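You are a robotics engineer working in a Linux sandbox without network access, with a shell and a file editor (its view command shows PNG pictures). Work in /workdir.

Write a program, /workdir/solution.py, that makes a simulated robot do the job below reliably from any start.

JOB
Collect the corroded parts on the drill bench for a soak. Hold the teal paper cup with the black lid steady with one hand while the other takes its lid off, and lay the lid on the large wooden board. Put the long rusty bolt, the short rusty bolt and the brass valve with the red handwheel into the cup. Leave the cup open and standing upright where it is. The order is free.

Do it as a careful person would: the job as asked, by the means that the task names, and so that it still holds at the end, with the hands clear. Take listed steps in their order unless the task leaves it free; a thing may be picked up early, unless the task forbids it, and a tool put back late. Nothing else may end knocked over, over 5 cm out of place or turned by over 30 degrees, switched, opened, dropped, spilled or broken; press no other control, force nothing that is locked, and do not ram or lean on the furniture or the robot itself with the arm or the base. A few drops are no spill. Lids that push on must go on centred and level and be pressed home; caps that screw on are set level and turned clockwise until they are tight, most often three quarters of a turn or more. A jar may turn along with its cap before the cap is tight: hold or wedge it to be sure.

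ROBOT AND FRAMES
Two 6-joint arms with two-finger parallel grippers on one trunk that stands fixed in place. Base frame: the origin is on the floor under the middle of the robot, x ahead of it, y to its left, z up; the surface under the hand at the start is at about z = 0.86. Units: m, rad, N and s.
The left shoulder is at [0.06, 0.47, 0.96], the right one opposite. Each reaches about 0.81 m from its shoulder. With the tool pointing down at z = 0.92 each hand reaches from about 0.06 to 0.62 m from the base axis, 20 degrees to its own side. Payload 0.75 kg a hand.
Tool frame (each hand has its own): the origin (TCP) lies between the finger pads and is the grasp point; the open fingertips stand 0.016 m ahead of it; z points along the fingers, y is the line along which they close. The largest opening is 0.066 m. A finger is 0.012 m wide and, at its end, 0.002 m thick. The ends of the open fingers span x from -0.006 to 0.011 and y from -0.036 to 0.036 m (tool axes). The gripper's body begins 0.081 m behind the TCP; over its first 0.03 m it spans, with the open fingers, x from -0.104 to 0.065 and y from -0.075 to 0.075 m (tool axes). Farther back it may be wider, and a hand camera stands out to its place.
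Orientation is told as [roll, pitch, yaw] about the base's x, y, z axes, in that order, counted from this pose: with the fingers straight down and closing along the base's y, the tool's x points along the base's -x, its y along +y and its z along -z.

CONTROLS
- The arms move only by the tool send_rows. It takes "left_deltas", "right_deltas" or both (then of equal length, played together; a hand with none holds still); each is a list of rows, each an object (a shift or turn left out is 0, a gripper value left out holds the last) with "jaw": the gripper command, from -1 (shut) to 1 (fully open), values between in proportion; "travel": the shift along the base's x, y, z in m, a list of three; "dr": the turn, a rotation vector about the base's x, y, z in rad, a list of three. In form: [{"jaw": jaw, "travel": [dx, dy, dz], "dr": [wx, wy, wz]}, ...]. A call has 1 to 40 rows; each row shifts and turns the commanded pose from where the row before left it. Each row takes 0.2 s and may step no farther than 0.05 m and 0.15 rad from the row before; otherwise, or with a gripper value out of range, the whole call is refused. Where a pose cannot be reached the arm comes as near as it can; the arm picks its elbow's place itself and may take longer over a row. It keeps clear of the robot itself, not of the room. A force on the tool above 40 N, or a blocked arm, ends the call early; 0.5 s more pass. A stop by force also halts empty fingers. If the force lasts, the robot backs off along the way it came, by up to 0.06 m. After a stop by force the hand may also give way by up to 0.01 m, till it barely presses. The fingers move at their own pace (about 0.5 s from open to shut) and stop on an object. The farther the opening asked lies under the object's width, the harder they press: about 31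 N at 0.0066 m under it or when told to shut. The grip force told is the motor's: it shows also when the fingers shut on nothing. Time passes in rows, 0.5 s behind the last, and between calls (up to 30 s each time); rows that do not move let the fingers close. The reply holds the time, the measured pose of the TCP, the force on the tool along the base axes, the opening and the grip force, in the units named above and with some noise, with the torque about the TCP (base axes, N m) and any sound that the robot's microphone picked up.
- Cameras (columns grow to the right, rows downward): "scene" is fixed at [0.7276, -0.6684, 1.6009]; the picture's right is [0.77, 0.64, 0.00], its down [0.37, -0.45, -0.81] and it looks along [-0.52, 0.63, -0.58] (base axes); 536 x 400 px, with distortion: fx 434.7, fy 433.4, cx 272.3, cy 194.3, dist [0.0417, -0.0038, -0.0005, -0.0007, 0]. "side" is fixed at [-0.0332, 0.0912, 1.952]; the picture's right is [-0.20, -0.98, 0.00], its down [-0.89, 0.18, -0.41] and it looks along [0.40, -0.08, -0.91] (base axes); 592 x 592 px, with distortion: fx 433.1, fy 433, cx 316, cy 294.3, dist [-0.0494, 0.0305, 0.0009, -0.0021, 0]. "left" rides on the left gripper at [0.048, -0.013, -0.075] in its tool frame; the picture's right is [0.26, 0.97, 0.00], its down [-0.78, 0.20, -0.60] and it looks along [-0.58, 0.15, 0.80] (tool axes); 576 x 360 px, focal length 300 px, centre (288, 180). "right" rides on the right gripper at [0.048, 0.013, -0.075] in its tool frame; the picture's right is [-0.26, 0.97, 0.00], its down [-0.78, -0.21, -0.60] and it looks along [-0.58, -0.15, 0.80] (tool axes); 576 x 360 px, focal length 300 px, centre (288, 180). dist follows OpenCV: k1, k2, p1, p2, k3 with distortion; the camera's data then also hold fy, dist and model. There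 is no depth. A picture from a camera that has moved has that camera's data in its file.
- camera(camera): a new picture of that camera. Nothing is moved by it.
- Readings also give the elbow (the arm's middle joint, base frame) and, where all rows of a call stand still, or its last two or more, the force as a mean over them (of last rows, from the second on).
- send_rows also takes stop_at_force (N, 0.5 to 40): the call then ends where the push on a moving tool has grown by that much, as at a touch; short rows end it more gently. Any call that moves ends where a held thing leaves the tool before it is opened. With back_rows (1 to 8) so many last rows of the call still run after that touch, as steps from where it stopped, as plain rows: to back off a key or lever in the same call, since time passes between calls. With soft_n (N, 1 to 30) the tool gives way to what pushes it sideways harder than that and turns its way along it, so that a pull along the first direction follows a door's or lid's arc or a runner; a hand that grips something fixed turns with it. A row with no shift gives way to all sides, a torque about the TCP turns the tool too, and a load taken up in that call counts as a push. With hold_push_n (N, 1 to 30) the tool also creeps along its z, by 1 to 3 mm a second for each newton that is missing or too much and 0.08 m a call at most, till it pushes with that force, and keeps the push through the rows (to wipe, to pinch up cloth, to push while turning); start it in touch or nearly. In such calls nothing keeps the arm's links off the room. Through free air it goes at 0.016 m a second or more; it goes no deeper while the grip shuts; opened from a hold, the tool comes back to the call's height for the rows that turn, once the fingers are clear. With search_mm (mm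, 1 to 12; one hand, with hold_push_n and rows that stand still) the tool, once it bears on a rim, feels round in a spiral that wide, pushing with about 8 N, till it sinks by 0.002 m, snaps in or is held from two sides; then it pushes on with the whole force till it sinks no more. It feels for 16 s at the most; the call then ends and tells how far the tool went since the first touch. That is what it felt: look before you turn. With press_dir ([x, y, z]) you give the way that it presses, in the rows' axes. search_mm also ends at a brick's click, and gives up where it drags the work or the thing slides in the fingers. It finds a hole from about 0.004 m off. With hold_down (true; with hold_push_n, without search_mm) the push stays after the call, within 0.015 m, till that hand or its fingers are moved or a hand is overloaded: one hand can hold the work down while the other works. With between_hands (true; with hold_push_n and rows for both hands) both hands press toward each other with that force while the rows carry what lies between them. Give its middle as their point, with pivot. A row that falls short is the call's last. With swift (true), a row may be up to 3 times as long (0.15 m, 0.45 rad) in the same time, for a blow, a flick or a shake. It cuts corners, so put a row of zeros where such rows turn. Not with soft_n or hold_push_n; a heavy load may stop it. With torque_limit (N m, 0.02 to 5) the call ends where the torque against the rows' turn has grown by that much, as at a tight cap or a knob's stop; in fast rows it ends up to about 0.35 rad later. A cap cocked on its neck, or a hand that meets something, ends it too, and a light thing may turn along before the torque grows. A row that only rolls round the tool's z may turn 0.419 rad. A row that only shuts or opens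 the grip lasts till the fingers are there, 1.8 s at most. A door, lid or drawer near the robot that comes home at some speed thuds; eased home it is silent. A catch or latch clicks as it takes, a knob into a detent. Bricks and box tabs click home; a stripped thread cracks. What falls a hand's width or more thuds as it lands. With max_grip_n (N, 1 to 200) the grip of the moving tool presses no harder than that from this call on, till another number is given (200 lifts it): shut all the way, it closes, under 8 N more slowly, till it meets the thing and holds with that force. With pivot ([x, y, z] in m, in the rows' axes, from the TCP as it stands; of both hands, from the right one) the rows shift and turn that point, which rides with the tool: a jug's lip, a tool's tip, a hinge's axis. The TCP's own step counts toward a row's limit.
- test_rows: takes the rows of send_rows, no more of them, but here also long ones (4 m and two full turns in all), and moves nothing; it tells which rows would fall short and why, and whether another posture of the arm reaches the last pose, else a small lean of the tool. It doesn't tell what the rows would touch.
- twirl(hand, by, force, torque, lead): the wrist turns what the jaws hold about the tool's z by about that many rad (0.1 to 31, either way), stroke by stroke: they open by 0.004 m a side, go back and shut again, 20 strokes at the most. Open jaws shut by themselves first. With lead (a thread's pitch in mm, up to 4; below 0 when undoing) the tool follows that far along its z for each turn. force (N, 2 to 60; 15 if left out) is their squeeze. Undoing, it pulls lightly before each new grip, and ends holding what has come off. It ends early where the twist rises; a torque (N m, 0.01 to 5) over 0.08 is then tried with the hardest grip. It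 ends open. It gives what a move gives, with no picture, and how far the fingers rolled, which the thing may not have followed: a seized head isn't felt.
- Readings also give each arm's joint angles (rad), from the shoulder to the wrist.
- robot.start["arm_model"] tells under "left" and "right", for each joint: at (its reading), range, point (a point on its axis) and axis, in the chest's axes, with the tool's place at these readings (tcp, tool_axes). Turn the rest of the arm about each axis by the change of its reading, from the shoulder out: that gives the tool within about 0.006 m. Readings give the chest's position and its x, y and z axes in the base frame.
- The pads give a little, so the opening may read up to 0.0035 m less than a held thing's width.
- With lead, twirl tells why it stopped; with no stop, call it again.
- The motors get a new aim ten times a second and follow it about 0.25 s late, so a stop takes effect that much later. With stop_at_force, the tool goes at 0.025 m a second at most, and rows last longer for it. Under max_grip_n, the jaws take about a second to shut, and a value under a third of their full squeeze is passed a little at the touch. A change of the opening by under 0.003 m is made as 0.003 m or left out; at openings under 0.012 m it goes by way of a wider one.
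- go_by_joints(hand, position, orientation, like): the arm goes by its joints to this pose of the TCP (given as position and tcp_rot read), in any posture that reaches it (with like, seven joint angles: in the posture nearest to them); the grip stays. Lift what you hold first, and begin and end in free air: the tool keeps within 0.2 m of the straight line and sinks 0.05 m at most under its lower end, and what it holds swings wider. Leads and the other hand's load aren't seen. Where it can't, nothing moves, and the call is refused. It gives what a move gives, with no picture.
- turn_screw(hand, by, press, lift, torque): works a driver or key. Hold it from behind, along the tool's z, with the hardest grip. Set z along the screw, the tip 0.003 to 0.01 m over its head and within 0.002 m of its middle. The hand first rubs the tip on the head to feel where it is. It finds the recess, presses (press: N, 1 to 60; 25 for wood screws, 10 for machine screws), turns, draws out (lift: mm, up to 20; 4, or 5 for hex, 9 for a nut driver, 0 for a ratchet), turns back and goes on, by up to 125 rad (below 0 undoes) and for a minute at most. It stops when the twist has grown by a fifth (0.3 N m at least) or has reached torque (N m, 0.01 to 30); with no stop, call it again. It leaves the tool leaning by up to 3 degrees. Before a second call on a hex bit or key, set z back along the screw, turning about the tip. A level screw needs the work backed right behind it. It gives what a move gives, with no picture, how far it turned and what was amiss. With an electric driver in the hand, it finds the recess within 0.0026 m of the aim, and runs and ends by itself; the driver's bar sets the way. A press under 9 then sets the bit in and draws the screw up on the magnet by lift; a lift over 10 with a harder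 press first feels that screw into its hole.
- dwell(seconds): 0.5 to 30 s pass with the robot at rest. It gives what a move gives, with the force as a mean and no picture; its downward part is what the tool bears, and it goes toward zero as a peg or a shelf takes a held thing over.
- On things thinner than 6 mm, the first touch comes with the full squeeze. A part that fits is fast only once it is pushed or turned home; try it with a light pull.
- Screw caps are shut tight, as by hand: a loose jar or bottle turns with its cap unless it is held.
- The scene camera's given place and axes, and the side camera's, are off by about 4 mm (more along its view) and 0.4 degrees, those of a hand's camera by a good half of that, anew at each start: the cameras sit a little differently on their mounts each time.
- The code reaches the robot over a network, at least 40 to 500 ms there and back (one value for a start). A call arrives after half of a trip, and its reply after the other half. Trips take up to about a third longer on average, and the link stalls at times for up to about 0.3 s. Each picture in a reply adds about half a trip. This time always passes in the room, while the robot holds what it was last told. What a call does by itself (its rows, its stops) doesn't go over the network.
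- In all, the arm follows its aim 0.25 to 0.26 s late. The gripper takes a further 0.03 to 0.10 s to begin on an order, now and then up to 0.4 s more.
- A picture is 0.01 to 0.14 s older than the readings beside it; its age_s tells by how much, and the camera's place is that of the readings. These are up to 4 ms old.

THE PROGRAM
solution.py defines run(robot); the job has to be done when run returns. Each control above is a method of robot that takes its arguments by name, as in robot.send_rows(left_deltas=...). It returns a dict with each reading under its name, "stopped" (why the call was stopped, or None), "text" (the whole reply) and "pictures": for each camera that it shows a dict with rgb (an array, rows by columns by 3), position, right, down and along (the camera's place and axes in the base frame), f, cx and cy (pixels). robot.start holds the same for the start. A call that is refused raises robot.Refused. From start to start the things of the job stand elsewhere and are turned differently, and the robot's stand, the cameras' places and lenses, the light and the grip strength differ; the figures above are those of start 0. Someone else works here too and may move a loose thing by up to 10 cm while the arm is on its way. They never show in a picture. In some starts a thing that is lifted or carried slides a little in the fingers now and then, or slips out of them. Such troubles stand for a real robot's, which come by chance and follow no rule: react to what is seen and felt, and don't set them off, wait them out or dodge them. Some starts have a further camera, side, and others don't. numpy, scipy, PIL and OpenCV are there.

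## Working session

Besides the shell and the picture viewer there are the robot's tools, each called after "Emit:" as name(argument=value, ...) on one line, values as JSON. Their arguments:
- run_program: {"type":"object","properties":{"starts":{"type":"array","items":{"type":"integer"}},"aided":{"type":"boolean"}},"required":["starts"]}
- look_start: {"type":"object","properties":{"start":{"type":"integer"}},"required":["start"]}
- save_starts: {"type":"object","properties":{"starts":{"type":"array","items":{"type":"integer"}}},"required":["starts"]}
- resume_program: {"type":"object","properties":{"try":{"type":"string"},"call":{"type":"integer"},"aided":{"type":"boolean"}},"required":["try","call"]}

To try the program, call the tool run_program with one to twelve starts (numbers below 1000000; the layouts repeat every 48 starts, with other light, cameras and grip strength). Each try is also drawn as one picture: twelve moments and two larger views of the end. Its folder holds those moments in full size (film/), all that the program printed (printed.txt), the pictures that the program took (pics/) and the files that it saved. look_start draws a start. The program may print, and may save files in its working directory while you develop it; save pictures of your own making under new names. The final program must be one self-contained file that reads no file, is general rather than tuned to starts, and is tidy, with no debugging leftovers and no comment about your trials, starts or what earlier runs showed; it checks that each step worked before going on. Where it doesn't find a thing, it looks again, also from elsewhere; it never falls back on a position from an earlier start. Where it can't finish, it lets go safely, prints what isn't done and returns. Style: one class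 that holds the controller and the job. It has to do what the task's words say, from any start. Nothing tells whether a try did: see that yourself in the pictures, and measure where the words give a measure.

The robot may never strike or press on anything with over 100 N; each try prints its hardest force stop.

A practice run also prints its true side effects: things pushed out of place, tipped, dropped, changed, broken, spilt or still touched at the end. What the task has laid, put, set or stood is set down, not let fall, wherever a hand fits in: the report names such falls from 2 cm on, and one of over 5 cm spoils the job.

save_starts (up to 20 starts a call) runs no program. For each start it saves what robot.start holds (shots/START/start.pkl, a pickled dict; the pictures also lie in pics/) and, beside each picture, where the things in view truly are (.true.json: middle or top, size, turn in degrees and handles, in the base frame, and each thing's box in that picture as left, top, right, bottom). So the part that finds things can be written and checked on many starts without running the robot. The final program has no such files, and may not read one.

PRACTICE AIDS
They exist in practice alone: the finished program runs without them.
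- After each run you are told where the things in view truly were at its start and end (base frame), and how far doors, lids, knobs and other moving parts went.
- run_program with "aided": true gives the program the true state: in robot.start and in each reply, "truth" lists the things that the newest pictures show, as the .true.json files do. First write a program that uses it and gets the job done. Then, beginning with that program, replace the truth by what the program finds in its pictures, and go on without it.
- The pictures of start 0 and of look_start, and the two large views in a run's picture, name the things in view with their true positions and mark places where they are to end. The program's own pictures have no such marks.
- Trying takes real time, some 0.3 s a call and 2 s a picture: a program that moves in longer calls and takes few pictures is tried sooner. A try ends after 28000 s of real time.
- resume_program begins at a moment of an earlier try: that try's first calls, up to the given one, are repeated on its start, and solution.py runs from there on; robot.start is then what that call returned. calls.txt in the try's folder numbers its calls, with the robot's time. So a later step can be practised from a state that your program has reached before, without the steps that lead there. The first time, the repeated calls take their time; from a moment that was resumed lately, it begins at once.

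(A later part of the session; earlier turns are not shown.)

```bash
cd /workdir && cat src/a_geometry.py src/b_vision.py
```

```text
"""Takes the lid off the paper cup, lays it on the board and puts the corroded parts into the cup.

The left hand holds the cup and the right hand does the rest. Both arms are first calibrated by
looking at the cup; from then on every pose is a true pose in the base frame (m, rad, N).
"""
import re
from contextlib import suppress
from functools import reduce
from itertools import chain, islice, product
from operator import attrgetter
from types import SimpleNamespace

import cv2
import numpy as np
from scipy.ndimage import map_coordinates
from scipy.optimize import least_squares
from scipy.spatial import cKDTree
from scipy.spatial.transform import Rotation

# ---------------------------------------------------------------------------------- the robot

UP = np.array([0.0, 0.0, 1.0])
SIDE = {"left": 1, "right": -1}
OTHER = {"left": "right", "right": "left"}
SHOULDER = {hand: np.array([0.06, 0.47 * side, 0.96]) for hand, side in SIDE.items()}
UPPER_ARM, FOREARM, HAND = np.array([0.05955, 0.0, 0.3]), 0.3, 0.1998
# The joints stay inside their ranges and the elbow bent: a stretched arm misreads the force on its tool.
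JOINT_LOW = np.array([-2.95, -1.71, 0.58, -2.95, -1.73, -2.95])
JOINT_HIGH = np.array([2.95, 1.12, 2.9, 2.95, 2.1, 2.95])
BENT = 0.95                             # with a straighter elbow the arm moves slowly
JOINT_SWEEP = np.array([0.6, 0.6, 0.45, 0.15, 0.2, 0.12])    # m that the hand moves for a rad
REST = np.array([0.0, -0.7, 1.7, 0.0, 1.9, 0.0])
TOOL_DOWN = np.diag([-1.0, 1.0, -1.0])
WIDE, TIP = 0.066, 0.016                # the full opening; the fingertips' lead on the TCP

# The right hand's camera in the tool frame (columns: right, down, along); the left is its mirror.
CAMERA_PLACE = np.array([0.0476, 0.0127, -0.0747])
CAMERA_AXES = np.array([[-0.256, -0.7758, -0.5767], [0.9667, -0.2054, -0.1528], [0.0, -0.5966, 0.8025]])
# Four edges of the open fingers in that camera: both ends (column, row, tool y) and the outer side.
FINGER_EDGES = (((175.3, 143.0, -0.0385), (116.9, 174.3, -0.044), 1),
                ((196.9, 175.2, -0.0345), (179.8, 259.6, -0.0355), -1),
                ((405.5, 88.4, 0.0385), (490.5, 94.6, 0.044), -1),
                ((395.1, 135.8, 0.0345), (442.2, 224.3, 0.0355), 1))
# Sections of a finger (z, x from, x to, thickness) and the outline of the gripper's body.
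FINGER = ((TIP, -0.006, 0.006, 0.003), (-0.002, -0.009, 0.01, 0.007),
          (-0.02, -0.0125, 0.0145, 0.012), (-0.05, -0.02, 0.023, 0.022))
GRIPPER = np.array([(x, y, z) for z, xs, ys in (
    (-0.081, (-0.025, 0.03), (-0.072, -0.036, 0.0, 0.036, 0.072)),
    (-0.125, (-0.025, 0.03), (-0.072, 0.072)),
    (-0.078, (0.063,), (-0.02, 0.0, 0.02)),
    (-0.105, (-0.104, -0.06), (-0.022, 0.0, 0.022)),
    (-0.14, (-0.12, -0.06, 0.05), (-0.025, 0.025))) for x in xs for y in ys])

# The estimate: for each arm its joint offsets and its camera's shift and turn; then the cup.
ARM_STATE = {"left": slice(0, 12), "right": slice(12, 24)}
CUP_STATE = slice(24, 29)
ARM_DOUBT = [0.02, 0.008, 0.005, 0.06, 0.04, 0.06, 0.0015, 0.0015, 0.003, 0.004, 0.004, 0.004]

# --------------------------------------------------------------------------------- the things

TABLE = 0.86
BENCH_COLOUR = (212, 184, 151)
CELL = 0.004                            # the step of the bench's map
MAP = np.stack(np.broadcast_arrays(np.arange(0.2, 0.88, CELL)[:, None], np.arange(-0.7, 1.0, CELL), TABLE), -1)
# A cup's pose is the middle of the teal wall's foot and the lean of its axis: x, y, z, ax, ay.
CUP_FOOT, CUP_RADIUS, CUP_FLARE, CUP_WALL = TABLE + 0.0025, 0.0305, 0.0838, 0.155
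CUP_GRIP, CUP_SQUASH = 14, 0.11         # the force that the cup is held with, and how it flattens it
CUP_GRIP_HEIGHT = TABLE + 0.028
CUP_LEAD = 0.015                        # how far the held cup's axis lies ahead of the TCP
CUP_RIM, LID_RADIUS, LID_HEIGHT = 0.1595, 0.046, 0.018
LID_DIP, LID_LEAD = 0.21, 0.045         # the fingers' dip under the lid; its middle's lead on the TCP
LID_JUT = 0.024                         # how far the loose lid is drawn over the rim
# The printed dots: five rows of twelve, every second row staggered, with a wider gap at the seam.
DOT_ROWS, DOT_RADIUS, DOT_FLARE = np.array([0.0168, 0.0371, 0.1059, 0.1262, 0.1465]), 0.03145, 0.0864
DOT_ANGLES = 0.5066 * (np.arange(12) + np.arange(5)[:, None] % 2 / 2)
# The parts, in the order in which they go in: how far from its middle each is gripped; the opening to take
# it with; the openings at which it is held; the rolls about its length at which it can rest; its place in
# the cup, with x toward the valve's wheel; its shape as balls (x, y, z, radius) and as drums (axis, from,
# to, radius, whether reddish). Each lies along its x, a bolt's head foremost.
PARTS = {"valve": SimpleNamespace(
    grip=0.024, wide=0.052, held=(0.022, 0.04), rolls=[0, 1.44, np.pi], spot=np.zeros(3),
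    balls=np.array([(-0.022, 0, 0, 0.0155), (-0.008, 0, 0, 0.013), (0.008, 0, 0, 0.013), (0.022, 0, 0, 0.0155),
                    (0, 0, 0.017, 0.011)]
                   + [(0.0175 * np.cos(a), 0.0175 * np.sin(a), 0.038, 0.003) for a in np.arange(16) * np.pi / 8]),
    drums=[(0, -0.035, -0.022, 0.016, False), (0, 0.022, 0.035, 0.016, False), (0, -0.03, 0.03, 0.012, False),
           (2, 0.0, 0.022, 0.011, False), (2, 0.035, 0.041, 0.02, True)])}
PARTS.update({name: SimpleNamespace(
    grip=half - 0.026, wide=0.034, held=(0.006, 0.024), rolls=[0], spot=np.array([0.005, 0.02 * side, 0]),
    balls=np.array([(x, 0, 0, 0.006) for x in np.linspace(0.005 - half, half - 0.011, count)]
                   + [(half - 0.007, 0, 0.001, 0.0095)]),
    drums=[(0, -half, half, 0.006, True), (0, half - 0.008, half, 0.0103, True)])
    for name, half, count, side in (("long bolt", 0.054, 16, 1), ("short bolt", 0.039, 11, -1))})
BOARD_TOP, BOARD_SIZE = TABLE + 0.03, np.array([0.26, 0.15])
# The drill press as boxes about its spindle: base, table, vise, vise screw, chuck, head, feed lever.
DRILL = np.array([[-0.12, -0.095, TABLE, 0.2, 0.095, 0.897], [-0.085, -0.085, 1.025, 0.085, 0.085, 1.05],
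                  [-0.08, -0.04, 1.0, 0.2, 0.04, 1.09], [-0.148, -0.032, 1.038, -0.08, 0.032, 1.102],
                  [-0.03, -0.03, 1.09, 0.2, 0.03, 1.3], [-0.08, -0.08, 1.27, 0.3, 0.08, 1.6],
                  [-0.092, -0.12, 1.19, 0.15, -0.08, 1.44]])
DRILL_PLACES = np.array(list(product(np.arange(0.52, 0.67, 0.01), np.arange(0.2, 0.9, 0.01), [0])))
DRILL_BACK = 0.3                        # how far its spindle stands behind the bench's front edge
CLUTTER = np.array([[0.2, -1, TABLE, 1, 1, TABLE + 0.06]])   # the layer in which loose things may lie
SEARCH_SPOTS = np.array(list(product((0.08, 0.22, 0.36), (-0.1, -0.3, 0.1, -0.48, 0.28))))    # from that edge
# The wall, the robot's mast and the bases of its arms.
ROOM = np.array([[0.86, -2, 0, 2, 2, 3], [-1, -0.12, 0, 0.0, 0.12, 3],
                 [-0.04, 0.37, 0, 0.14, 0.57, 1.0], [-0.04, -0.57, 0, 0.14, -0.37, 1.0]])


# ------------------------------------------------------------------------------------ geometry

def norm(vector):
    return np.linalg.norm(vector, axis=-1)


def unit(vector):
    return vector / (norm(vector)[..., None] + 1e-12)


def turn(rotation_vector):
    return cv2.Rodrigues(np.array(rotation_vector, float))[0]


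def turn_between(first, second):
    return Rotation.from_matrix(second @ first.T).as_rotvec()


def about_z(angle):
    c, s = np.cos(angle), np.sin(angle)
    return np.array([[c, -s, 0], [s, c, 0], [0, 0, 1]])


def about_y(angle):
    c, s = np.cos(angle), np.sin(angle)
    return np.array([[c, 0, s], [0, 1, 0], [-s, 0, c]])


def level(heading):
    """The level unit vector(s) of a heading."""
    return np.stack([np.cos(heading), np.sin(heading), np.zeros_like(heading)], -1)


def heading_of(vector):
    return np.arctan2(vector[1], vector[0])


def tool_axes(heading, dip, roll=0.0):
    """Fingers along the heading, dipping; at roll 0 they close level and the camera is below."""
    return about_z(heading) @ about_y(dip + np.pi / 2) @ about_z(roll)


def slope(function, at, step=1e-5):
    """The Jacobian of a function, by differences."""
    value = function(at)
    return np.stack([(function(at + step * e) - value) / step for e in np.eye(len(at))], -1)


def forward(hand, q):
    """The TCP, the tool's axes and the elbow at the joint angles q."""
    base = about_z(q[0])
    elbow = SHOULDER[hand] + base @ about_y(q[1]) @ UPPER_ARM
    forearm = base @ about_y(q[1] + q[2])
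    axes = forearm @ about_z(q[3]) @ about_y(q[4]) @ about_z(q[5])
    return elbow + FOREARM * forearm[:, 2] + HAND * axes[:, 2], axes, elbow


def inverse(hand, place, axes):
    """The joint angles of a pose, for each of the wrist's two postures that is within range."""
    wrist = place - HAND * axes[:, 2] - SHOULDER[hand]
    upper, crook = norm(UPPER_ARM), np.arctan2(UPPER_ARM[0], UPPER_ARM[2])
    cosine = (wrist @ wrist - upper ** 2 - FOREARM ** 2) / (2 * upper * FOREARM)
    if abs(cosine) > 1:
        return []
    bend = np.arccos(cosine)
    lean = (np.arctan2(norm(wrist[:2]), wrist[2]) - crook
            - np.arctan2(FOREARM * np.sin(bend), upper + FOREARM * cosine))
    arm = [heading_of(wrist), lean, bend + crook]
    m = (about_z(arm[0]) @ about_y(arm[1] + arm[2])).T @ axes
    both = [np.array(arm + [np.arctan2(s * m[1, 2], s * m[0, 2]), s * np.arccos(np.clip(m[2, 2], -1, 1)),
                            np.arctan2(s * m[2, 1], -s * m[2, 0])]) for s in (1, -1)]
    return [q for q in both if np.all((q > JOINT_LOW) & (q < JOINT_HIGH))]


def straight(hand, q, place, axes, step=0.02, jump=0.4):
    """The joint path along a straight line from q to a pose, or None if the arm can't follow it."""
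    start, start_axes, _ = forward(hand, q)
    twist = turn_between(start_axes, axes)
    count = int(max(norm(place - start) / step, norm(twist) / (5 * step))) + 1
    path = []
    for share in np.arange(1, count + 1) / count:
        near = [p for p in inverse(hand, start + share * (place - start), turn(share * twist) @ start_axes)
                if np.abs(p - q).max() < jump]
        if not near:
            return None
        q = near[0]
        path.append(q)
    return path


def joint_signs(hand):
    return np.array([-SIDE[hand], 1, 1, -SIDE[hand], 1, -SIDE[hand]])


def joint_play(hand, q):
    """By how much each motor's aim must lead the joint to move it down, and to move it up."""
    place, axes, _ = forward(hand, q)
    reach = norm((place - HAND * axes[:, 2] - SHOULDER[hand])[:2])
    return (np.array([-0.002, -0.095 * reach, -0.011, -0.003, -0.002, -0.003]),
            np.array([0.002, -0.012 * reach, 0.002, 0.003, 0.002, 0.003]))


def finger_points(opening, side):
    return np.array([(x, side * (opening / 2 + y), z) for z, *xs, thick in FINGER for x in xs for y in (0, thick)])


def camera_mount(hand):
    mirror = np.diag([1, -SIDE[hand], 1])
    return mirror @ CAMERA_PLACE, mirror @ CAMERA_AXES @ np.diag([-SIDE[hand], 1, 1])


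def camera_pose(hand, read_q, errors):
    """Where a hand's camera truly is, given the joint readings and that arm's estimated errors."""
    place, axes, _ = forward(hand, read_q + errors[:6])
    seat, seat_axes = camera_mount(hand)
    return place + axes @ (seat + seat_axes @ errors[6:9]), axes @ seat_axes @ turn(errors[9:])


def arm_balls(hand, q, opening, load=None):
    """The arm as balls (x, y, z, radius), with those of a load that are given in the tool frame."""
    place, axes, elbow = forward(hand, q)
    tool = np.vstack([finger_points(opening, 1), finger_points(opening, -1), GRIPPER])
    tool = np.c_[tool, np.zeros(len(tool))]
    if load is not None:
        tool = np.vstack([tool, load])
    wrist = place - HAND * axes[:, 2]
    links = np.vstack([np.linspace(elbow, wrist, 7), np.linspace(SHOULDER[hand], elbow, 5)[2:-1],
                       wrist + np.outer([0.045, 0.09], axes[:, 2])])
    return np.vstack([np.c_[place + tool[:, :3] @ axes.T, tool[:, 3]], np.c_[links, np.full(len(links), 0.04)]])


def gap_to_boxes(balls, boxes):
    """The least gap between balls and upright boxes (low corner, high corner)."""
    if not len(boxes):
        return np.inf
    out = np.maximum(boxes[:, :3] - balls[:, None, :3], balls[:, None, :3] - boxes[:, 3:])
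    return ((norm(np.maximum(out, 0)) + np.minimum(out.max(-1), 0)).min(1) - balls[:, 3]).min()


def gap_to_balls(balls, others):
    if not len(others):
        return np.inf
    return (norm(balls[:, None, :3] - others[:, :3]) - balls[:, None, 3] - others[:, 3]).min()


def least_circle(points, radii):
    """The middle and radius of the least level circle about these balls."""
    outline = points[:, None, :2] + radii[:, None, None] * level(np.arange(12) * np.pi / 6)[:, :2]
    middle, radius = cv2.minEnclosingCircle(np.float32(1000 * outline.reshape(-1, 2)))
    return np.r_[middle, 0] / 1000, radius / 1000


def cup_axes(cup):
    axis = unit(np.array([cup[3], cup[4], 1.0]))
    first = unit(np.cross([0, 1, 0], axis))
    return np.c_[first, np.cross(axis, first), axis]


def cup_frame(cup, squash):
    """The cup's axes as a grip flattens them; the squash is its direction, as long as its share."""
    return (np.eye(3) - np.outer(squash, unit(squash))) @ cup_axes(cup)


def on_cup(cup, angle, height, radius=None, squash=0 * UP):
    """Points of the cup's wall, or at another radius about its axis."""
    radius = CUP_RADIUS + CUP_FLARE * height if radius is None else radius
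    local = np.stack(np.broadcast_arrays(radius * np.cos(angle), radius * np.sin(angle), height), -1)
    return cup[:3] + local @ cup_frame(cup, squash).T


def gap_to_cup(balls, cup, height):
    local = (balls[:, :3] - cup[:3]) @ cup_axes(cup)
    aside = norm(local[:, :2]) - np.minimum(CUP_RADIUS + 0.1 * local[:, 2], LID_RADIUS)
    above = local[:, 2] - height
    inside = np.minimum(np.maximum(aside, above), 0)
    return (np.hypot(np.maximum(aside, 0), np.maximum(above, 0)) + inside - balls[:, 3]).min()


def cup_balls(cup):
    heights = np.linspace(0.03, CUP_RIM - 0.01, 5)
    return np.c_[on_cup(cup, 0, heights, 0), CUP_RADIUS + 0.004 + CUP_FLARE * heights]


def lid_balls(middle, axes):
    """The lid as a ring of balls in the plane of the first two axes."""
    return np.c_[middle + 0.035 * level(np.arange(10) * np.pi / 5) @ axes.T, np.full(10, 0.013)]


def part_pose(part):
    """The origin and axes of a part that rests on its support, rolled about its length."""
    balls, axes = PARTS[part.name].balls, about_z(part.heading) @ turn([part.roll, 0, 0])
    return np.r_[part.place, part.support - (balls[:, :3] @ axes[2] - balls[:, 3]).min()], axes


def placed_balls(name, origin, axes):
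    balls = PARTS[name].balls
    return np.c_[origin + balls[:, :3] @ axes.T, balls[:, 3]]


def part_balls(part):
    return placed_balls(part.name, *part_pose(part))


def in_tool(balls, place, axes):
    return np.c_[(balls[:, :3] - place) @ axes, balls[:, 3]]


# ------------------------------------------------------------------------------------ pictures

def make_view(picture):
    left, _, right = np.linalg.svd(np.array([picture["right"], picture["down"], picture["along"]], float).T)
    rgb = np.asarray(picture["rgb"], np.float32)
    lens = [[picture["f"], 0, picture["cx"] - 0.5], [0, picture.get("fy", picture["f"]), picture["cy"] - 0.5], [0, 0, 1]]
    return SimpleNamespace(rgb=rgb, place=np.array(picture["position"], float), axes=left @ right,
                           lens=np.array(lens, float), dist=np.array(picture.get("dist", np.zeros(5)), float),
                           hidden=np.zeros(rgb.shape[:2], np.uint8), hand=None, read_q=None, squash=0 * UP, edge=0.0)


def project(view, points):
    local = (points - view.place) @ view.axes
    x, y = np.moveaxis(local[..., :2] / np.maximum(local[..., 2:], 1e-3), -1, 0)
    k1, k2, p1, p2, k3 = view.dist
    r = np.minimum(x * x + y * y, 2.0)
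    gain = 1 + r * (k1 + r * (k2 + r * k3))
    bent = np.stack([x * gain + 2 * p1 * x * y + p2 * (r + 2 * x * x),
                     y * gain + 2 * p2 * x * y + p1 * (r + 2 * y * y)], -1)
    return np.clip(bent * np.diag(view.lens)[:2] + view.lens[:2, 2], -5000, 5000)


def rays(view, pixels):
    flat = cv2.undistortPoints(np.array(pixels, float).reshape(-1, 1, 2), view.lens, view.dist)[:, 0]
    return unit(np.c_[flat, np.ones(len(flat))] @ view.axes.T)


def at_height(view, pixels, height):
    """Where the rays of these pixels meet a level plane."""
    along = rays(view, pixels)
    return view.place + along * (height - view.place[2]) / along[:, 2:]


def sample(image, pixels, outside=0.0):
    return map_coordinates(image, [pixels[..., 1], pixels[..., 0]], order=1, cval=outside, output=np.float32)


def paint_hull(mask, pixels):
    cv2.fillConvexPoly(mask, cv2.convexHull(np.round(pixels).astype(np.int32).reshape(-1, 2)), 1)
    return mask


def paint_arm(view, balls):
    """Marks what an arm hides in a view."""
    balls = balls[(balls[:, :3] - view.place) @ view.axes[:, 2] > 0.03]
    sizes = (balls[:, 3] + 0.018) * view.lens[0, 0] / ((balls[:, :3] - view.place) @ view.axes[:, 2])
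    for middle, size in zip(project(view, balls[:, :3]), sizes):
        cv2.circle(view.hidden, (int(middle[0]), int(middle[1])), int(size), 1, -1)


def grown(mask, pixels):
    return cv2.dilate(mask.astype(np.uint8), np.ones((2 * pixels + 1,) * 2, np.uint8)) > 0


def finger_edge_shifts(view):
    """How far each end of the four finger edges lies from its nominal place (px; nan if unclear)."""
    brightness = view.rgb.max(2)[:, ::-SIDE[view.hand]] + 25
    along, across = np.linspace(0, 1, 30), np.arange(-22, 22.1, 0.25)
    shifts = np.full((len(FINGER_EDGES), 2), np.nan)
    for i, (first, last, side) in enumerate(FINGER_EDGES):
        line = np.linspace(first[:2], last[:2], len(along))
        outward = side * unit(line[-1] - line[0]) @ [[0, 1], [-1, 0]]
        profile = sample(brightness, line[:, None] + across[:, None] * outward, 255)
        rise = profile[:, 8:] / profile[:, :-8]
        clear = rise.max(1) > 1.65
        if clear.sum() < 20:
            continue
        near = np.abs(np.arange(len(across) - 1) - rise.argmax(1)[:, None] - 4) < 12
        weight = np.maximum(np.diff(profile), 0) ** 2 * near + 1e-9
        found = weight @ (across[:-1] + 0.125) / weight.sum(1)
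        fit = np.polyfit(along[clear], found[clear], 1)
        if np.std((found - np.polyval(fit, along))[clear]) < 0.4:
            shifts[i] = np.polyval(fit, [0, 1])
    return shifts.ravel()


def finger_edge_slopes(hand, focal=300.0):
    """How those shifts follow the camera's shift and turn on its mount."""
    rows = []
    for first, last, side in FINGER_EDGES:
        outward = side * unit(np.subtract(last, first)[:2]) @ [[0, 1], [-1, 0]]
        for column, row, y in (first, last):
            ray = np.array([(column - 287.5) / focal, (row - 179.5) / focal, 1])
            depth = (y - CAMERA_PLACE[1]) / (CAMERA_AXES @ ray)[1]
            mirror = [-SIDE[hand], 1, 1]
            by_shift = -focal / depth * np.append(outward, -outward @ ray[:2]) * mirror
            rows.append(np.r_[by_shift, np.cross(ray * depth * mirror, by_shift)])
    return np.array(rows)


def bench_colours(view):
    """The colours of the well lit parts of the bench top in a view."""
    pixels = project(view, MAP[27:150:3, 25:350:3].reshape(-1, 3))
    colours = np.stack([sample(channel, pixels) for channel in cv2.split(view.rgb)], -1)
    colours = colours[(sample(view.hidden, pixels, 1) < 0.5) & (colours[:, 0] > 1.02 * colours[:, 2] + 5)]
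    return colours[colours[:, 1] > 0.65 * np.percentile(colours[:, 1], 85)] if len(colours) else colours


def balance(view, bench):
    """Adds masks of colours to a view; they go by log ratios to the bench's colour."""
    red, light, blue = cv2.split(np.log(cv2.GaussianBlur(view.rgb, (0, 0), 0.7) / np.float32(bench) + 0.02))
    red, blue = red - light, blue - light
    warmth, hue = red - blue, red + blue
    view.light, view.red, view.blue = light, red, blue
    view.teal = (red < -0.24) & (blue < -0.5 * red + 0.03) & (blue > -0.2)
    view.bench = (warmth < 0.15) & (light > -0.7) & ((warmth > -0.17) | (light > -0.1)) & ~view.teal
    view.wood = (warmth > 0.17) & (hue < 0.2) & ~view.teal
    view.grey = (warmth < 0.05) & ~view.bench & ~view.teal
    view.rust = (warmth > 0.12) & (light < -0.45) & (hue > 0.03) & (red < 0.5)
    view.brass = (warmth > 0.1) & (light < -0.35) & (hue < 0.03) & ~view.teal
    view.wheel = (red > 0.45) & (hue > 0.4)


def cup_guesses(view):
    """Upright cups that would explain the teal patches on the bench, the largest first."""
    _, _, stats, middles = cv2.connectedComponentsWithStats(view.teal.astype(np.uint8))
    guesses = []
    for i in 1 + np.argsort(-stats[1:, 4]):
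        x, y, z = at_height(view, middles[i], CUP_FOOT + 0.07)[0]
        area = stats[i, 4] * (norm([x, y, z] - view.place) / view.lens[0, 0]) ** 2
        if 0.15 < x < 0.8 and abs(y) < 0.7 and 0.0006 < area < 0.03 and stats[i, 4] > 60:
            guesses.append(np.array([x, y, CUP_FOOT, 0, 0]))
    return guesses[:3]


def cup_outline(view, cup, count=40):
    """The teal wall's outline in a view: its pixels and their outward normals."""
    eye = np.linalg.solve(cup_frame(cup, view.squash), view.place - cup[:3])
    facing = heading_of(eye)
    half = np.arccos(min((CUP_RADIUS + CUP_FLARE * eye[2]) / norm(eye[:2]), 0.999))
    share, ones = (np.arange(count) + 0.5) / count, np.ones(count)
    angle = facing + half * np.r_[-ones, 0.9 * (2 * share - 1), ones, 0.85 * (1 - 2 * share)]
    height = CUP_WALL * np.r_[0.94 * share[::-1], 0 * ones, 0.94 * share, ones]
    pixels = project(view, on_cup(cup, angle, height, squash=view.squash))
    along = np.gradient(pixels.reshape(4, count, 2), axis=1).reshape(-1, 2)
    return pixels, unit(along) @ [[0, 1], [-1, 0]]


def teal_border(view, near):
    """The border of the teal patches in a region, as far as nothing in front of them cuts it."""
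    _, labels = cv2.connectedComponents(view.teal.astype(np.uint8))
    counts = np.bincount(labels[near & view.teal], minlength=2)
    if counts.max() < 40:
        return np.zeros((0, 2))
    patch = np.isin(labels, np.flatnonzero(counts > 0.08 * counts.max())).astype(np.uint8)
    border = np.vstack(cv2.findContours(patch, cv2.RETR_EXTERNAL, cv2.CHAIN_APPROX_NONE)[0])[:, 0]
    unsure = np.pad(view.hidden[3:-3, 3:-3], 3, constant_values=1) > 0
    dented = ~grown(paint_hull(np.zeros_like(patch), border) == 0, 2)
    green, mask = view.rgb[..., 1], patch.astype(np.float32)
    outer = cv2.blur(green * (1 - mask), (5, 5)) / (cv2.blur(1 - mask, (5, 5)) + 1e-6)
    inner = cv2.blur(green * mask, (7, 7)) / (cv2.blur(mask, (7, 7)) + 1e-6)
    border = border[~(unsure | dented & (outer > 0.85 * inner))[border[:, 1], border[:, 0]]]
    return border[::1 + len(border) // 300].astype(float)


def fit_cup_outline(view, guess, doubt):
    """The cup whose outline fits the teal border, and the share of the border that it explains."""
    near = grown(paint_hull(np.zeros_like(view.hidden), cup_outline(view, guess)[0]), 15)
    border = teal_border(view, near)
    if len(border) < 30:
        return None, 0.0
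    cup, stiffness = guess, np.diag(1 / np.square(doubt))
    for scale in np.geomspace(30, 0.8, 18):
        pixels, normals = cup_outline(view, cup)
        nearest = cKDTree(pixels).query(border)[1]
        miss = ((border - pixels[nearest]) * normals[nearest]).sum(1)
        jacobian = slope(lambda c: (cup_outline(view, c)[0] * normals).sum(1), cup)[nearest]
        weighted = jacobian.T * 0.1 / (scale + miss ** 2 / scale) ** 2
        cup = cup + np.linalg.solve(weighted @ jacobian + stiffness, weighted @ miss - stiffness @ (cup - guess))
    return cup, np.mean(np.abs(miss) < 1.5)


def white_dots(view):
    """The middles of the whole, elliptic white dots on teal ground."""
    teal = view.teal
    count, labels, stats, _ = cv2.connectedComponentsWithStats((~teal).astype(np.uint8), connectivity=4)
    dots = []
    for i in range(1, count):
        x, y, width, height, area = stats[i]
        if not 12 <= area <= 1500 or min(x, y, teal.shape[1] - x - width, teal.shape[0] - y - height) < 4:
            continue
        window = np.s_[y - 3:y + height + 3, x - 3:x + width + 3]
        blob, red = labels[window] == i, view.rgb[window][..., 0]
        dark, bright = np.median(red[grown(blob, 3) & teal[window]]), np.percentile(red[blob], 80)
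        if bright < 1.3 * dark + 5:
            continue
        m = cv2.moments(np.clip(2 * (red - dark) / (bright - dark) - 0.5, 0, 1) * grown(blob, 1))
        if m["m00"] > 5 and m["m00"] ** 2 > 0.9 * 4 * np.pi * np.sqrt(max(m["mu20"] * m["mu02"] - m["mu11"] ** 2, 0)):
            dots.append((x - 3 + m["m10"] / m["m00"], y - 3 + m["m01"] / m["m00"]))
    return np.array(dots).reshape(-1, 2)


def fit_cup_dots(view, cup):
    """The cup's pose and its covariance from the printed dots, starting from a near pose."""
    dots = white_dots(view)
    if len(dots) < 6:
        return None
    flattened = 1.0
    for _ in range(3):
        to_cup = np.linalg.inv(cup_frame(cup, flattened * view.squash)).T
        eye, along = (view.place - cup[:3]) @ to_cup, rays(view, dots) @ to_cup
        radius = DOT_RADIUS + DOT_FLARE * eye[2]
        a = norm(along[:, :2]) ** 2 - (DOT_FLARE * along[:, 2]) ** 2
        b = along[:, :2] @ eye[:2] - DOT_FLARE * along[:, 2] * radius
        c = eye[:2] @ eye[:2] - radius ** 2
        hits = eye + along * ((-b - np.sqrt(np.maximum(b * b - a * c, 0))) / a)[:, None]
        row = np.abs(hits[:, 2:] - DOT_ROWS).argmin(1)
        sure = np.abs(hits[:, 2] - DOT_ROWS[row]) < 0.005
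        phases = np.arange(0, 2 * np.pi, 0.02)
        match = np.exp(200 * (np.cos(heading_of(hits.T)[:, None] - DOT_ANGLES[row] - phases[:, None, None]) - 1))
        best = (match.max(2) @ sure).argmax()
        sure &= match[best].max(1) > 0.5
        if sure.sum() < 6:
            return None
        phase, angle, height = phases[best], DOT_ANGLES[row, match[best].argmax(1)][sure], DOT_ROWS[row[sure]]

        def misses(x, start=cup):
            points = on_cup(x[:5], angle + x[5], height, DOT_RADIUS + DOT_FLARE * height, x[6] * view.squash)
            return np.r_[(project(view, points) - dots[sure]).ravel(), (x[:5] - start) * [10, 10, 10, 3, 3], x[6] - 1]

        fit = least_squares(misses, np.r_[cup, phase, flattened], x_scale=[1e-3] * 3 + [1e-2] * 3 + [0.1],
                            loss="cauchy", f_scale=0.4)
        cup, flattened = fit.x[:5], fit.x[6]
    if np.sum(norm(fit.fun[:-6].reshape(-1, 2)) < 0.8) < max(6, 0.7 * sure.sum()):
        return None
    view.flattened = flattened
    return cup, 0.09 * np.linalg.inv(fit.jac.T @ fit.jac + 1e-6 * np.eye(7))[:5, :5]
```

```bash
cd /workdir && cat src/c_things.py
```

```text
def on_map(view, mask, height):
    """A view's mask as it falls on the bench's map at a height; hidden cells are left out."""
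    pixels = project(view, MAP + (height - TABLE) * UP).astype(np.float32)
    steep = view.place[2] - height > 0.4 * norm(MAP[..., :2] - view.place[:2])
    return steep & (cv2.remap((mask & (view.hidden == 0)).astype(np.uint8), pixels, None, cv2.INTER_NEAREST) > 0)


def closed(mask, gap):
    """A mask on the map with its gaps up to this width filled."""
    return cv2.morphologyEx(mask.astype(np.uint8), cv2.MORPH_CLOSE, np.ones((int(gap / CELL) | 1,) * 2)) > 0


def opened(mask, width):
    """A mask on the map without what is narrower than this."""
    return ~closed(~mask, width)


def wood_evidence(view):
    """For each cell of the map: 1 if the view shows a piece of wood on it, -1 if bare bench, else 0."""
    wood = np.all([closed(on_map(view, view.wood, z), 0.02) for z in (TABLE + 0.003, BOARD_TOP)], axis=0)
    pale = view.bench & (view.red - view.blue < 0.1)
    bare = on_map(view, pale, TABLE) | on_map(view, pale, BOARD_TOP)
    return np.where(wood & (MAP[..., 0] > view.edge + 0.02), 1.0, -1.0 * bare)


def fit_board(votes):
    """How far each cell of the map lies inside the board that fits the votes best; None if none does."""
    def inside(offsets, angle):
        return (BOARD_SIZE / 2 - np.abs(offsets @ about_z(angle)[:2, :2])).min(-1)

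    votes, fits = np.sign(votes), []
    for angle in np.arange(18) * np.pi / 18:
        depth = inside(CELL * np.moveaxis(np.mgrid[-45:46, -45:46], 0, -1), angle)
        within, around = (cv2.filter2D(votes, -1, kernel / kernel.sum(), borderType=cv2.BORDER_CONSTANT)
                          for kernel in (depth > 0, (depth <= 0) & (depth > -0.02)))
        best = np.unravel_index((within - 0.5 * around).argmax(), votes.shape)
        fits.append((within[best] - 0.5 * around[best], within[best], MAP[best][:2], angle))
    _, share, middle, angle = max(fits, key=lambda fit: fit[0])
    return inside(MAP[..., :2] - middle, angle) if share > 0.45 else None


def distances(mask):
    """How far each cell of the map lies inside a mask (m)."""
    return CELL * cv2.distanceTransform(np.pad(mask, 1, "edge").astype(np.uint8), cv2.DIST_L2, 5)[1:-1, 1:-1]


def map_value(field, points):
    cells = np.clip(np.round((points[..., :2] - MAP[0, 0, :2]) / CELL).astype(int), 0, np.array(field.shape) - 1)
    return field[cells[..., 0], cells[..., 1]]


def drill_evidence(view):
    """How much more dark than bright bench the drill's outline would cover at each of its places (m2)."""
    votes = ((1.0 * view.grey - (view.bench & (view.light > -0.3))) * (view.hidden == 0))[::4, ::4]
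    ground = at_height(view, 4 * np.argwhere(np.ones_like(votes))[:, ::-1], TABLE)
    on_bench = ((ground - view.place) @ view.axes[:, 2] > 0) & np.all(np.abs(ground[:, :2] - [0.57, 0.5]) < [0.24, 0.6], 1)
    votes *= on_bench.reshape(votes.shape)
    corners = np.array([list(product(*box.reshape(2, 3).T)) for box in DRILL[:3]])
    covered = [votes[reduce(paint_hull, boxes, np.zeros(votes.shape, np.uint8)) > 0].sum()
               for boxes in project(view, DRILL_PLACES[:, None, None] + corners) / 4]
    return covered * (4 * norm(DRILL_PLACES + TABLE * UP - view.place) / view.lens[0, 0]) ** 2


def cover(view, balls, pixels):
    """How much of each pixel the balls cover."""
    radii = balls[:, 3] * view.lens[0, 0] / np.maximum((balls[:, :3] - view.place) @ view.axes[:, 2], 0.02)
    offsets = pixels[:, None] - project(view, balls[:, :3])
    return np.clip(radii + 0.5 - np.sqrt(np.einsum("ijk,ijk->ij", offsets, offsets)), 0, 1)


def fit_part(view, guesses):
    """Moves the best of the guessed parts till its outline covers the most of its colours.

    Shares of that outline's area: found is on those colours, missed on bare ground, beside left out.
    """
    name, middle = guesses[0].name, np.r_[guesses[0].place, guesses[0].support + 0.015]
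    scale = view.lens[0, 0] / max((middle - view.place) @ view.axes[:, 2], 0.05)
    steps = np.arange(-0.13 * scale, 0.13 * scale, max(1, round(0.0018 * scale)))
    pixels = np.round(project(view, middle) + np.stack(np.meshgrid(steps, steps), -1).reshape(-1, 2))
    reach = np.vstack([part_balls(guess) for guess in guesses]) + [0, 0, 0, 0.018]
    pixels = pixels[cover(view, reach[::1 + len(reach) // 60], pixels).max(1) > 0]
    free = view.hidden == 0
    colours = (view.brass, view.wheel) if name == "valve" else (view.rust,)
    inside = at_height(view, pixels, middle[2])[:, 0] - view.edge
    match = np.stack([sample(colour & free, pixels) * (inside > -0.025) for colour in colours], -1)
    ground = np.maximum(sample(view.bench | view.wood, pixels), inside < 0.015) * sample(free, pixels) * (1 - match.max(1))
    wheel = PARTS[name].balls[:, 2] > 0.03

    def rated(part, way=0.0, angle=0.0):
        part = SimpleNamespace(**{**vars(part), "place": part.place + way, "heading": part.heading + angle})
        covered = cover(view, part_balls(part), pixels)
        rim = covered[:, wheel].max(1, initial=0)
        body = covered[:, ~wheel].max(1) * (1 - rim)
        sums = (body @ match.max(1) + rim @ match[:, -1], body @ ground + rim @ (ground + match[:, 0]),
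                (1 - body - rim) @ match.max(1))
        part.found, part.missed, part.beside = np.array(sums) / ((body + rim).sum() + 1e-6)
        part.score = sums[0] - sums[1]
        return part

    def refined(part):
        for step in (0.006, 0.003, 0.0015, 0.0007):
            for _ in range(6):
                along = step * level(part.heading)[:2]
                moves = ((along, 0), (along[::-1] * [-1, 1], 0), (0 * along, step / 0.03))
                best = max((rated(part, sign * way, sign * angle) for way, angle in moves for sign in (1, -1)), key=score)
                if best.score <= part.score:
                    break
                part = best
        return part

    score = attrgetter("score")
    part = max(map(refined, sorted(map(rated, guesses), key=score)[-3:]), key=score)
    ring = cover(view, part_balls(part) + [0, 0, 0, 0.01], pixels).max(1) - cover(view, part_balls(part), pixels).max(1)
    part.clear = ring @ ground / (ring.sum() + 1e-6)
    if name != "valve":
        ends = cover(view, part_balls(part)[[0, -1]] + np.outer([-0.015, 0.018], [*level(part.heading), 0]), pixels)
        part.clear = min(part.clear, 0.2 + (ground @ ends / (ends.sum(0) + 1e-6)).min())
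    part.whole = min(part.found, part.clear) > (0.5 if name == "valve" else 0.7) and part.beside < 0.5
    part.near = view.hand is not None
    return part


def fit_hold(view, name, hold, place, axes):
    """A held part's origin and axes in the tool frame, as it has turned and slid between the fingers."""
    warm = (view.red - view.blue > 0.08) & ~view.teal
    votes = [2 * mask - 1 for mask in (warm, warm & (view.red + view.blue > 0.05))]
    ring, pads = level(np.arange(12) * np.pi / 6), 0.008 * UP
    drums = [(np.roll(np.vstack([radius * ring + end * UP for end in ends]), axis + 1, 1), reddish)
             for axis, *ends, radius, reddish in PARTS[name].drums]

    def moved(by):
        pivot = about_y(by[1] / 0.04)
        return pivot @ (hold[0] - pads) + pads + by * [1, 0, 1], pivot @ hold[1]

    def score(by):
        (origin, own_axes), masks = moved(by), np.zeros((2, *warm.shape), np.uint8)
        for points, reddish in drums:
            paint_hull(masks[int(reddish)], project(view, place + (origin + points @ own_axes.T) @ axes.T))
        return votes[0][masks[0] > masks[1]].sum() + votes[1][masks[1] > 0].sum() - 30000 * norm(by * [1, 0.5, 1])

    best = max(np.array(list(product((-0.01, 0, 0.01), np.arange(-0.03, 0.061, 0.01), (-0.005, 0, 0.005)))), key=score)
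    for step in np.repeat((0.004, 0.002, 0.001), 3):
        best = max(best + step * np.array(list(product((0, 1, -1), repeat=3))), key=score)
    return moved(best)


def patches(view, mask, least, most):
    """The pixels of each patch of a mask that lies on the bench and is of about this area (m2)."""
    pixels = np.argwhere(mask & (view.hidden == 0))[:, ::-1]
    if not len(pixels):
        return
    places = at_height(view, pixels, TABLE + 0.015)
    depths, mask = (places - view.place) @ view.axes[:, 2], np.zeros_like(mask)
    keep = (depths > 0) & (view.place[2] - TABLE > 0.45 * norm(places - view.place)) & (places[:, 0] > view.edge - 0.025)
    pixels, places, depths = pixels[keep], places[keep], depths[keep]
    mask[pixels[:, 1], pixels[:, 0]] = True
    labels = cv2.connectedComponents(grown(mask, 1).astype(np.uint8))[1][pixels[:, 1], pixels[:, 0]]
    for label in np.flatnonzero(np.bincount(labels) > 8):
        own = labels == label
        x, y, _ = places[own].mean(0)
        if least < np.sum((depths[own] / view.lens[0, 0]) ** 2) < most and view.edge < x < 0.8 and abs(y) < 0.68:
            yield pixels[own]


def find_parts(view, names, wood):
    """The best fit of each of these parts that a view shows as a whole, on the bench or on the wood."""
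    def guess(name, place, heading, roll=0.0):
        return SimpleNamespace(name=name, place=place[:2], heading=heading, roll=roll, support=support)

    def support_of(pixels):
        return BOARD_TOP if map_value(wood, at_height(view, pixels.mean(0), BOARD_TOP + 0.01)[0]) > 0.01 else TABLE

    fits = []
    for pixels in patches(view, view.rust & ~grown(view.wheel, 2), 0.0003, 0.003) if set(names) - {"valve"} else ():
        support = support_of(pixels)
        points = at_height(view, pixels, support + 0.008)
        along = np.linalg.svd(points - points.mean(0), full_matrices=False)[2][0]
        first, last = np.percentile((points - points.mean(0)) @ along, [1, 99])
        name, half = ("long bolt", 0.054) if last - first > 0.092 else ("short bolt", 0.039)
        if name in names and 0.05 < last - first < 0.14:
            fits.append(fit_part(view, [guess(name, points.mean(0) + along * (end - sign * half), heading_of(along) + flip)
                                        for end, sign in ((first, -1), (last, 1)) for flip in (0, np.pi)]))
    for pixels in patches(view, view.wheel, 0.00005, 0.002) if "valve" in names else ():
        support, guesses = support_of(pixels), []
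        for heading, roll in product(np.arange(12) * np.pi / 6, PARTS["valve"].rolls):
            origin, axes = part_pose(guess("valve", np.zeros(2), heading, roll))
            hub = origin + 0.038 * axes[:, 2]
            guesses.append(guess("valve", at_height(view, pixels.mean(0), hub[2])[0] - hub, heading, roll))
        fits.append(fit_part(view, guesses))
    return {fit.name: fit for fit in sorted(fits, key=lambda fit: fit.found - fit.missed - fit.beside) if fit.whole}


def find_traces(view, names, wood):
    """Places on the bench that show the colours of these parts."""
    masks = [view.wheel] * ("valve" in names) + [view.rust & ~grown(view.wheel, 4)] * bool(set(names) - {"valve"})
    places = [at_height(view, pixels.mean(0), TABLE + 0.02)[0, :2]
              for mask in masks for pixels in patches(view, mask, 0.00015, 0.003)]
    return [place for place in places if place[0] < 0.7 and abs(place[1] + 0.1) < 0.5 and map_value(wood, place) < -0.02]


def find_lid(view, height):
    """The middle of the lid if a view shows it lying at this height, else None."""
    black = view.grey & (view.light < -0.5)
    votes = 1.0 * on_map(view, black, height + 0.011) - on_map(view, ~black, height + 0.011)
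    beyond = CELL * norm(np.moveaxis(np.mgrid[-18:19, -18:19], 0, -1)) - LID_RADIUS
    inside, outside = (cv2.filter2D(votes, -1, kernel / kernel.sum())
                       for kernel in (beyond < -0.002, (beyond > 0.002) & (beyond < 0.016)))
    fit = inside - outside
    best = np.unravel_index(fit.argmax(), fit.shape)
    middle = MAP[(fit > fit[best] - 0.05) & (norm(MAP - MAP[best]) < 0.01)].mean(0)
    return np.r_[middle[:2], height] if inside[best] > 0.6 and outside[best] < -0.4 else None
```

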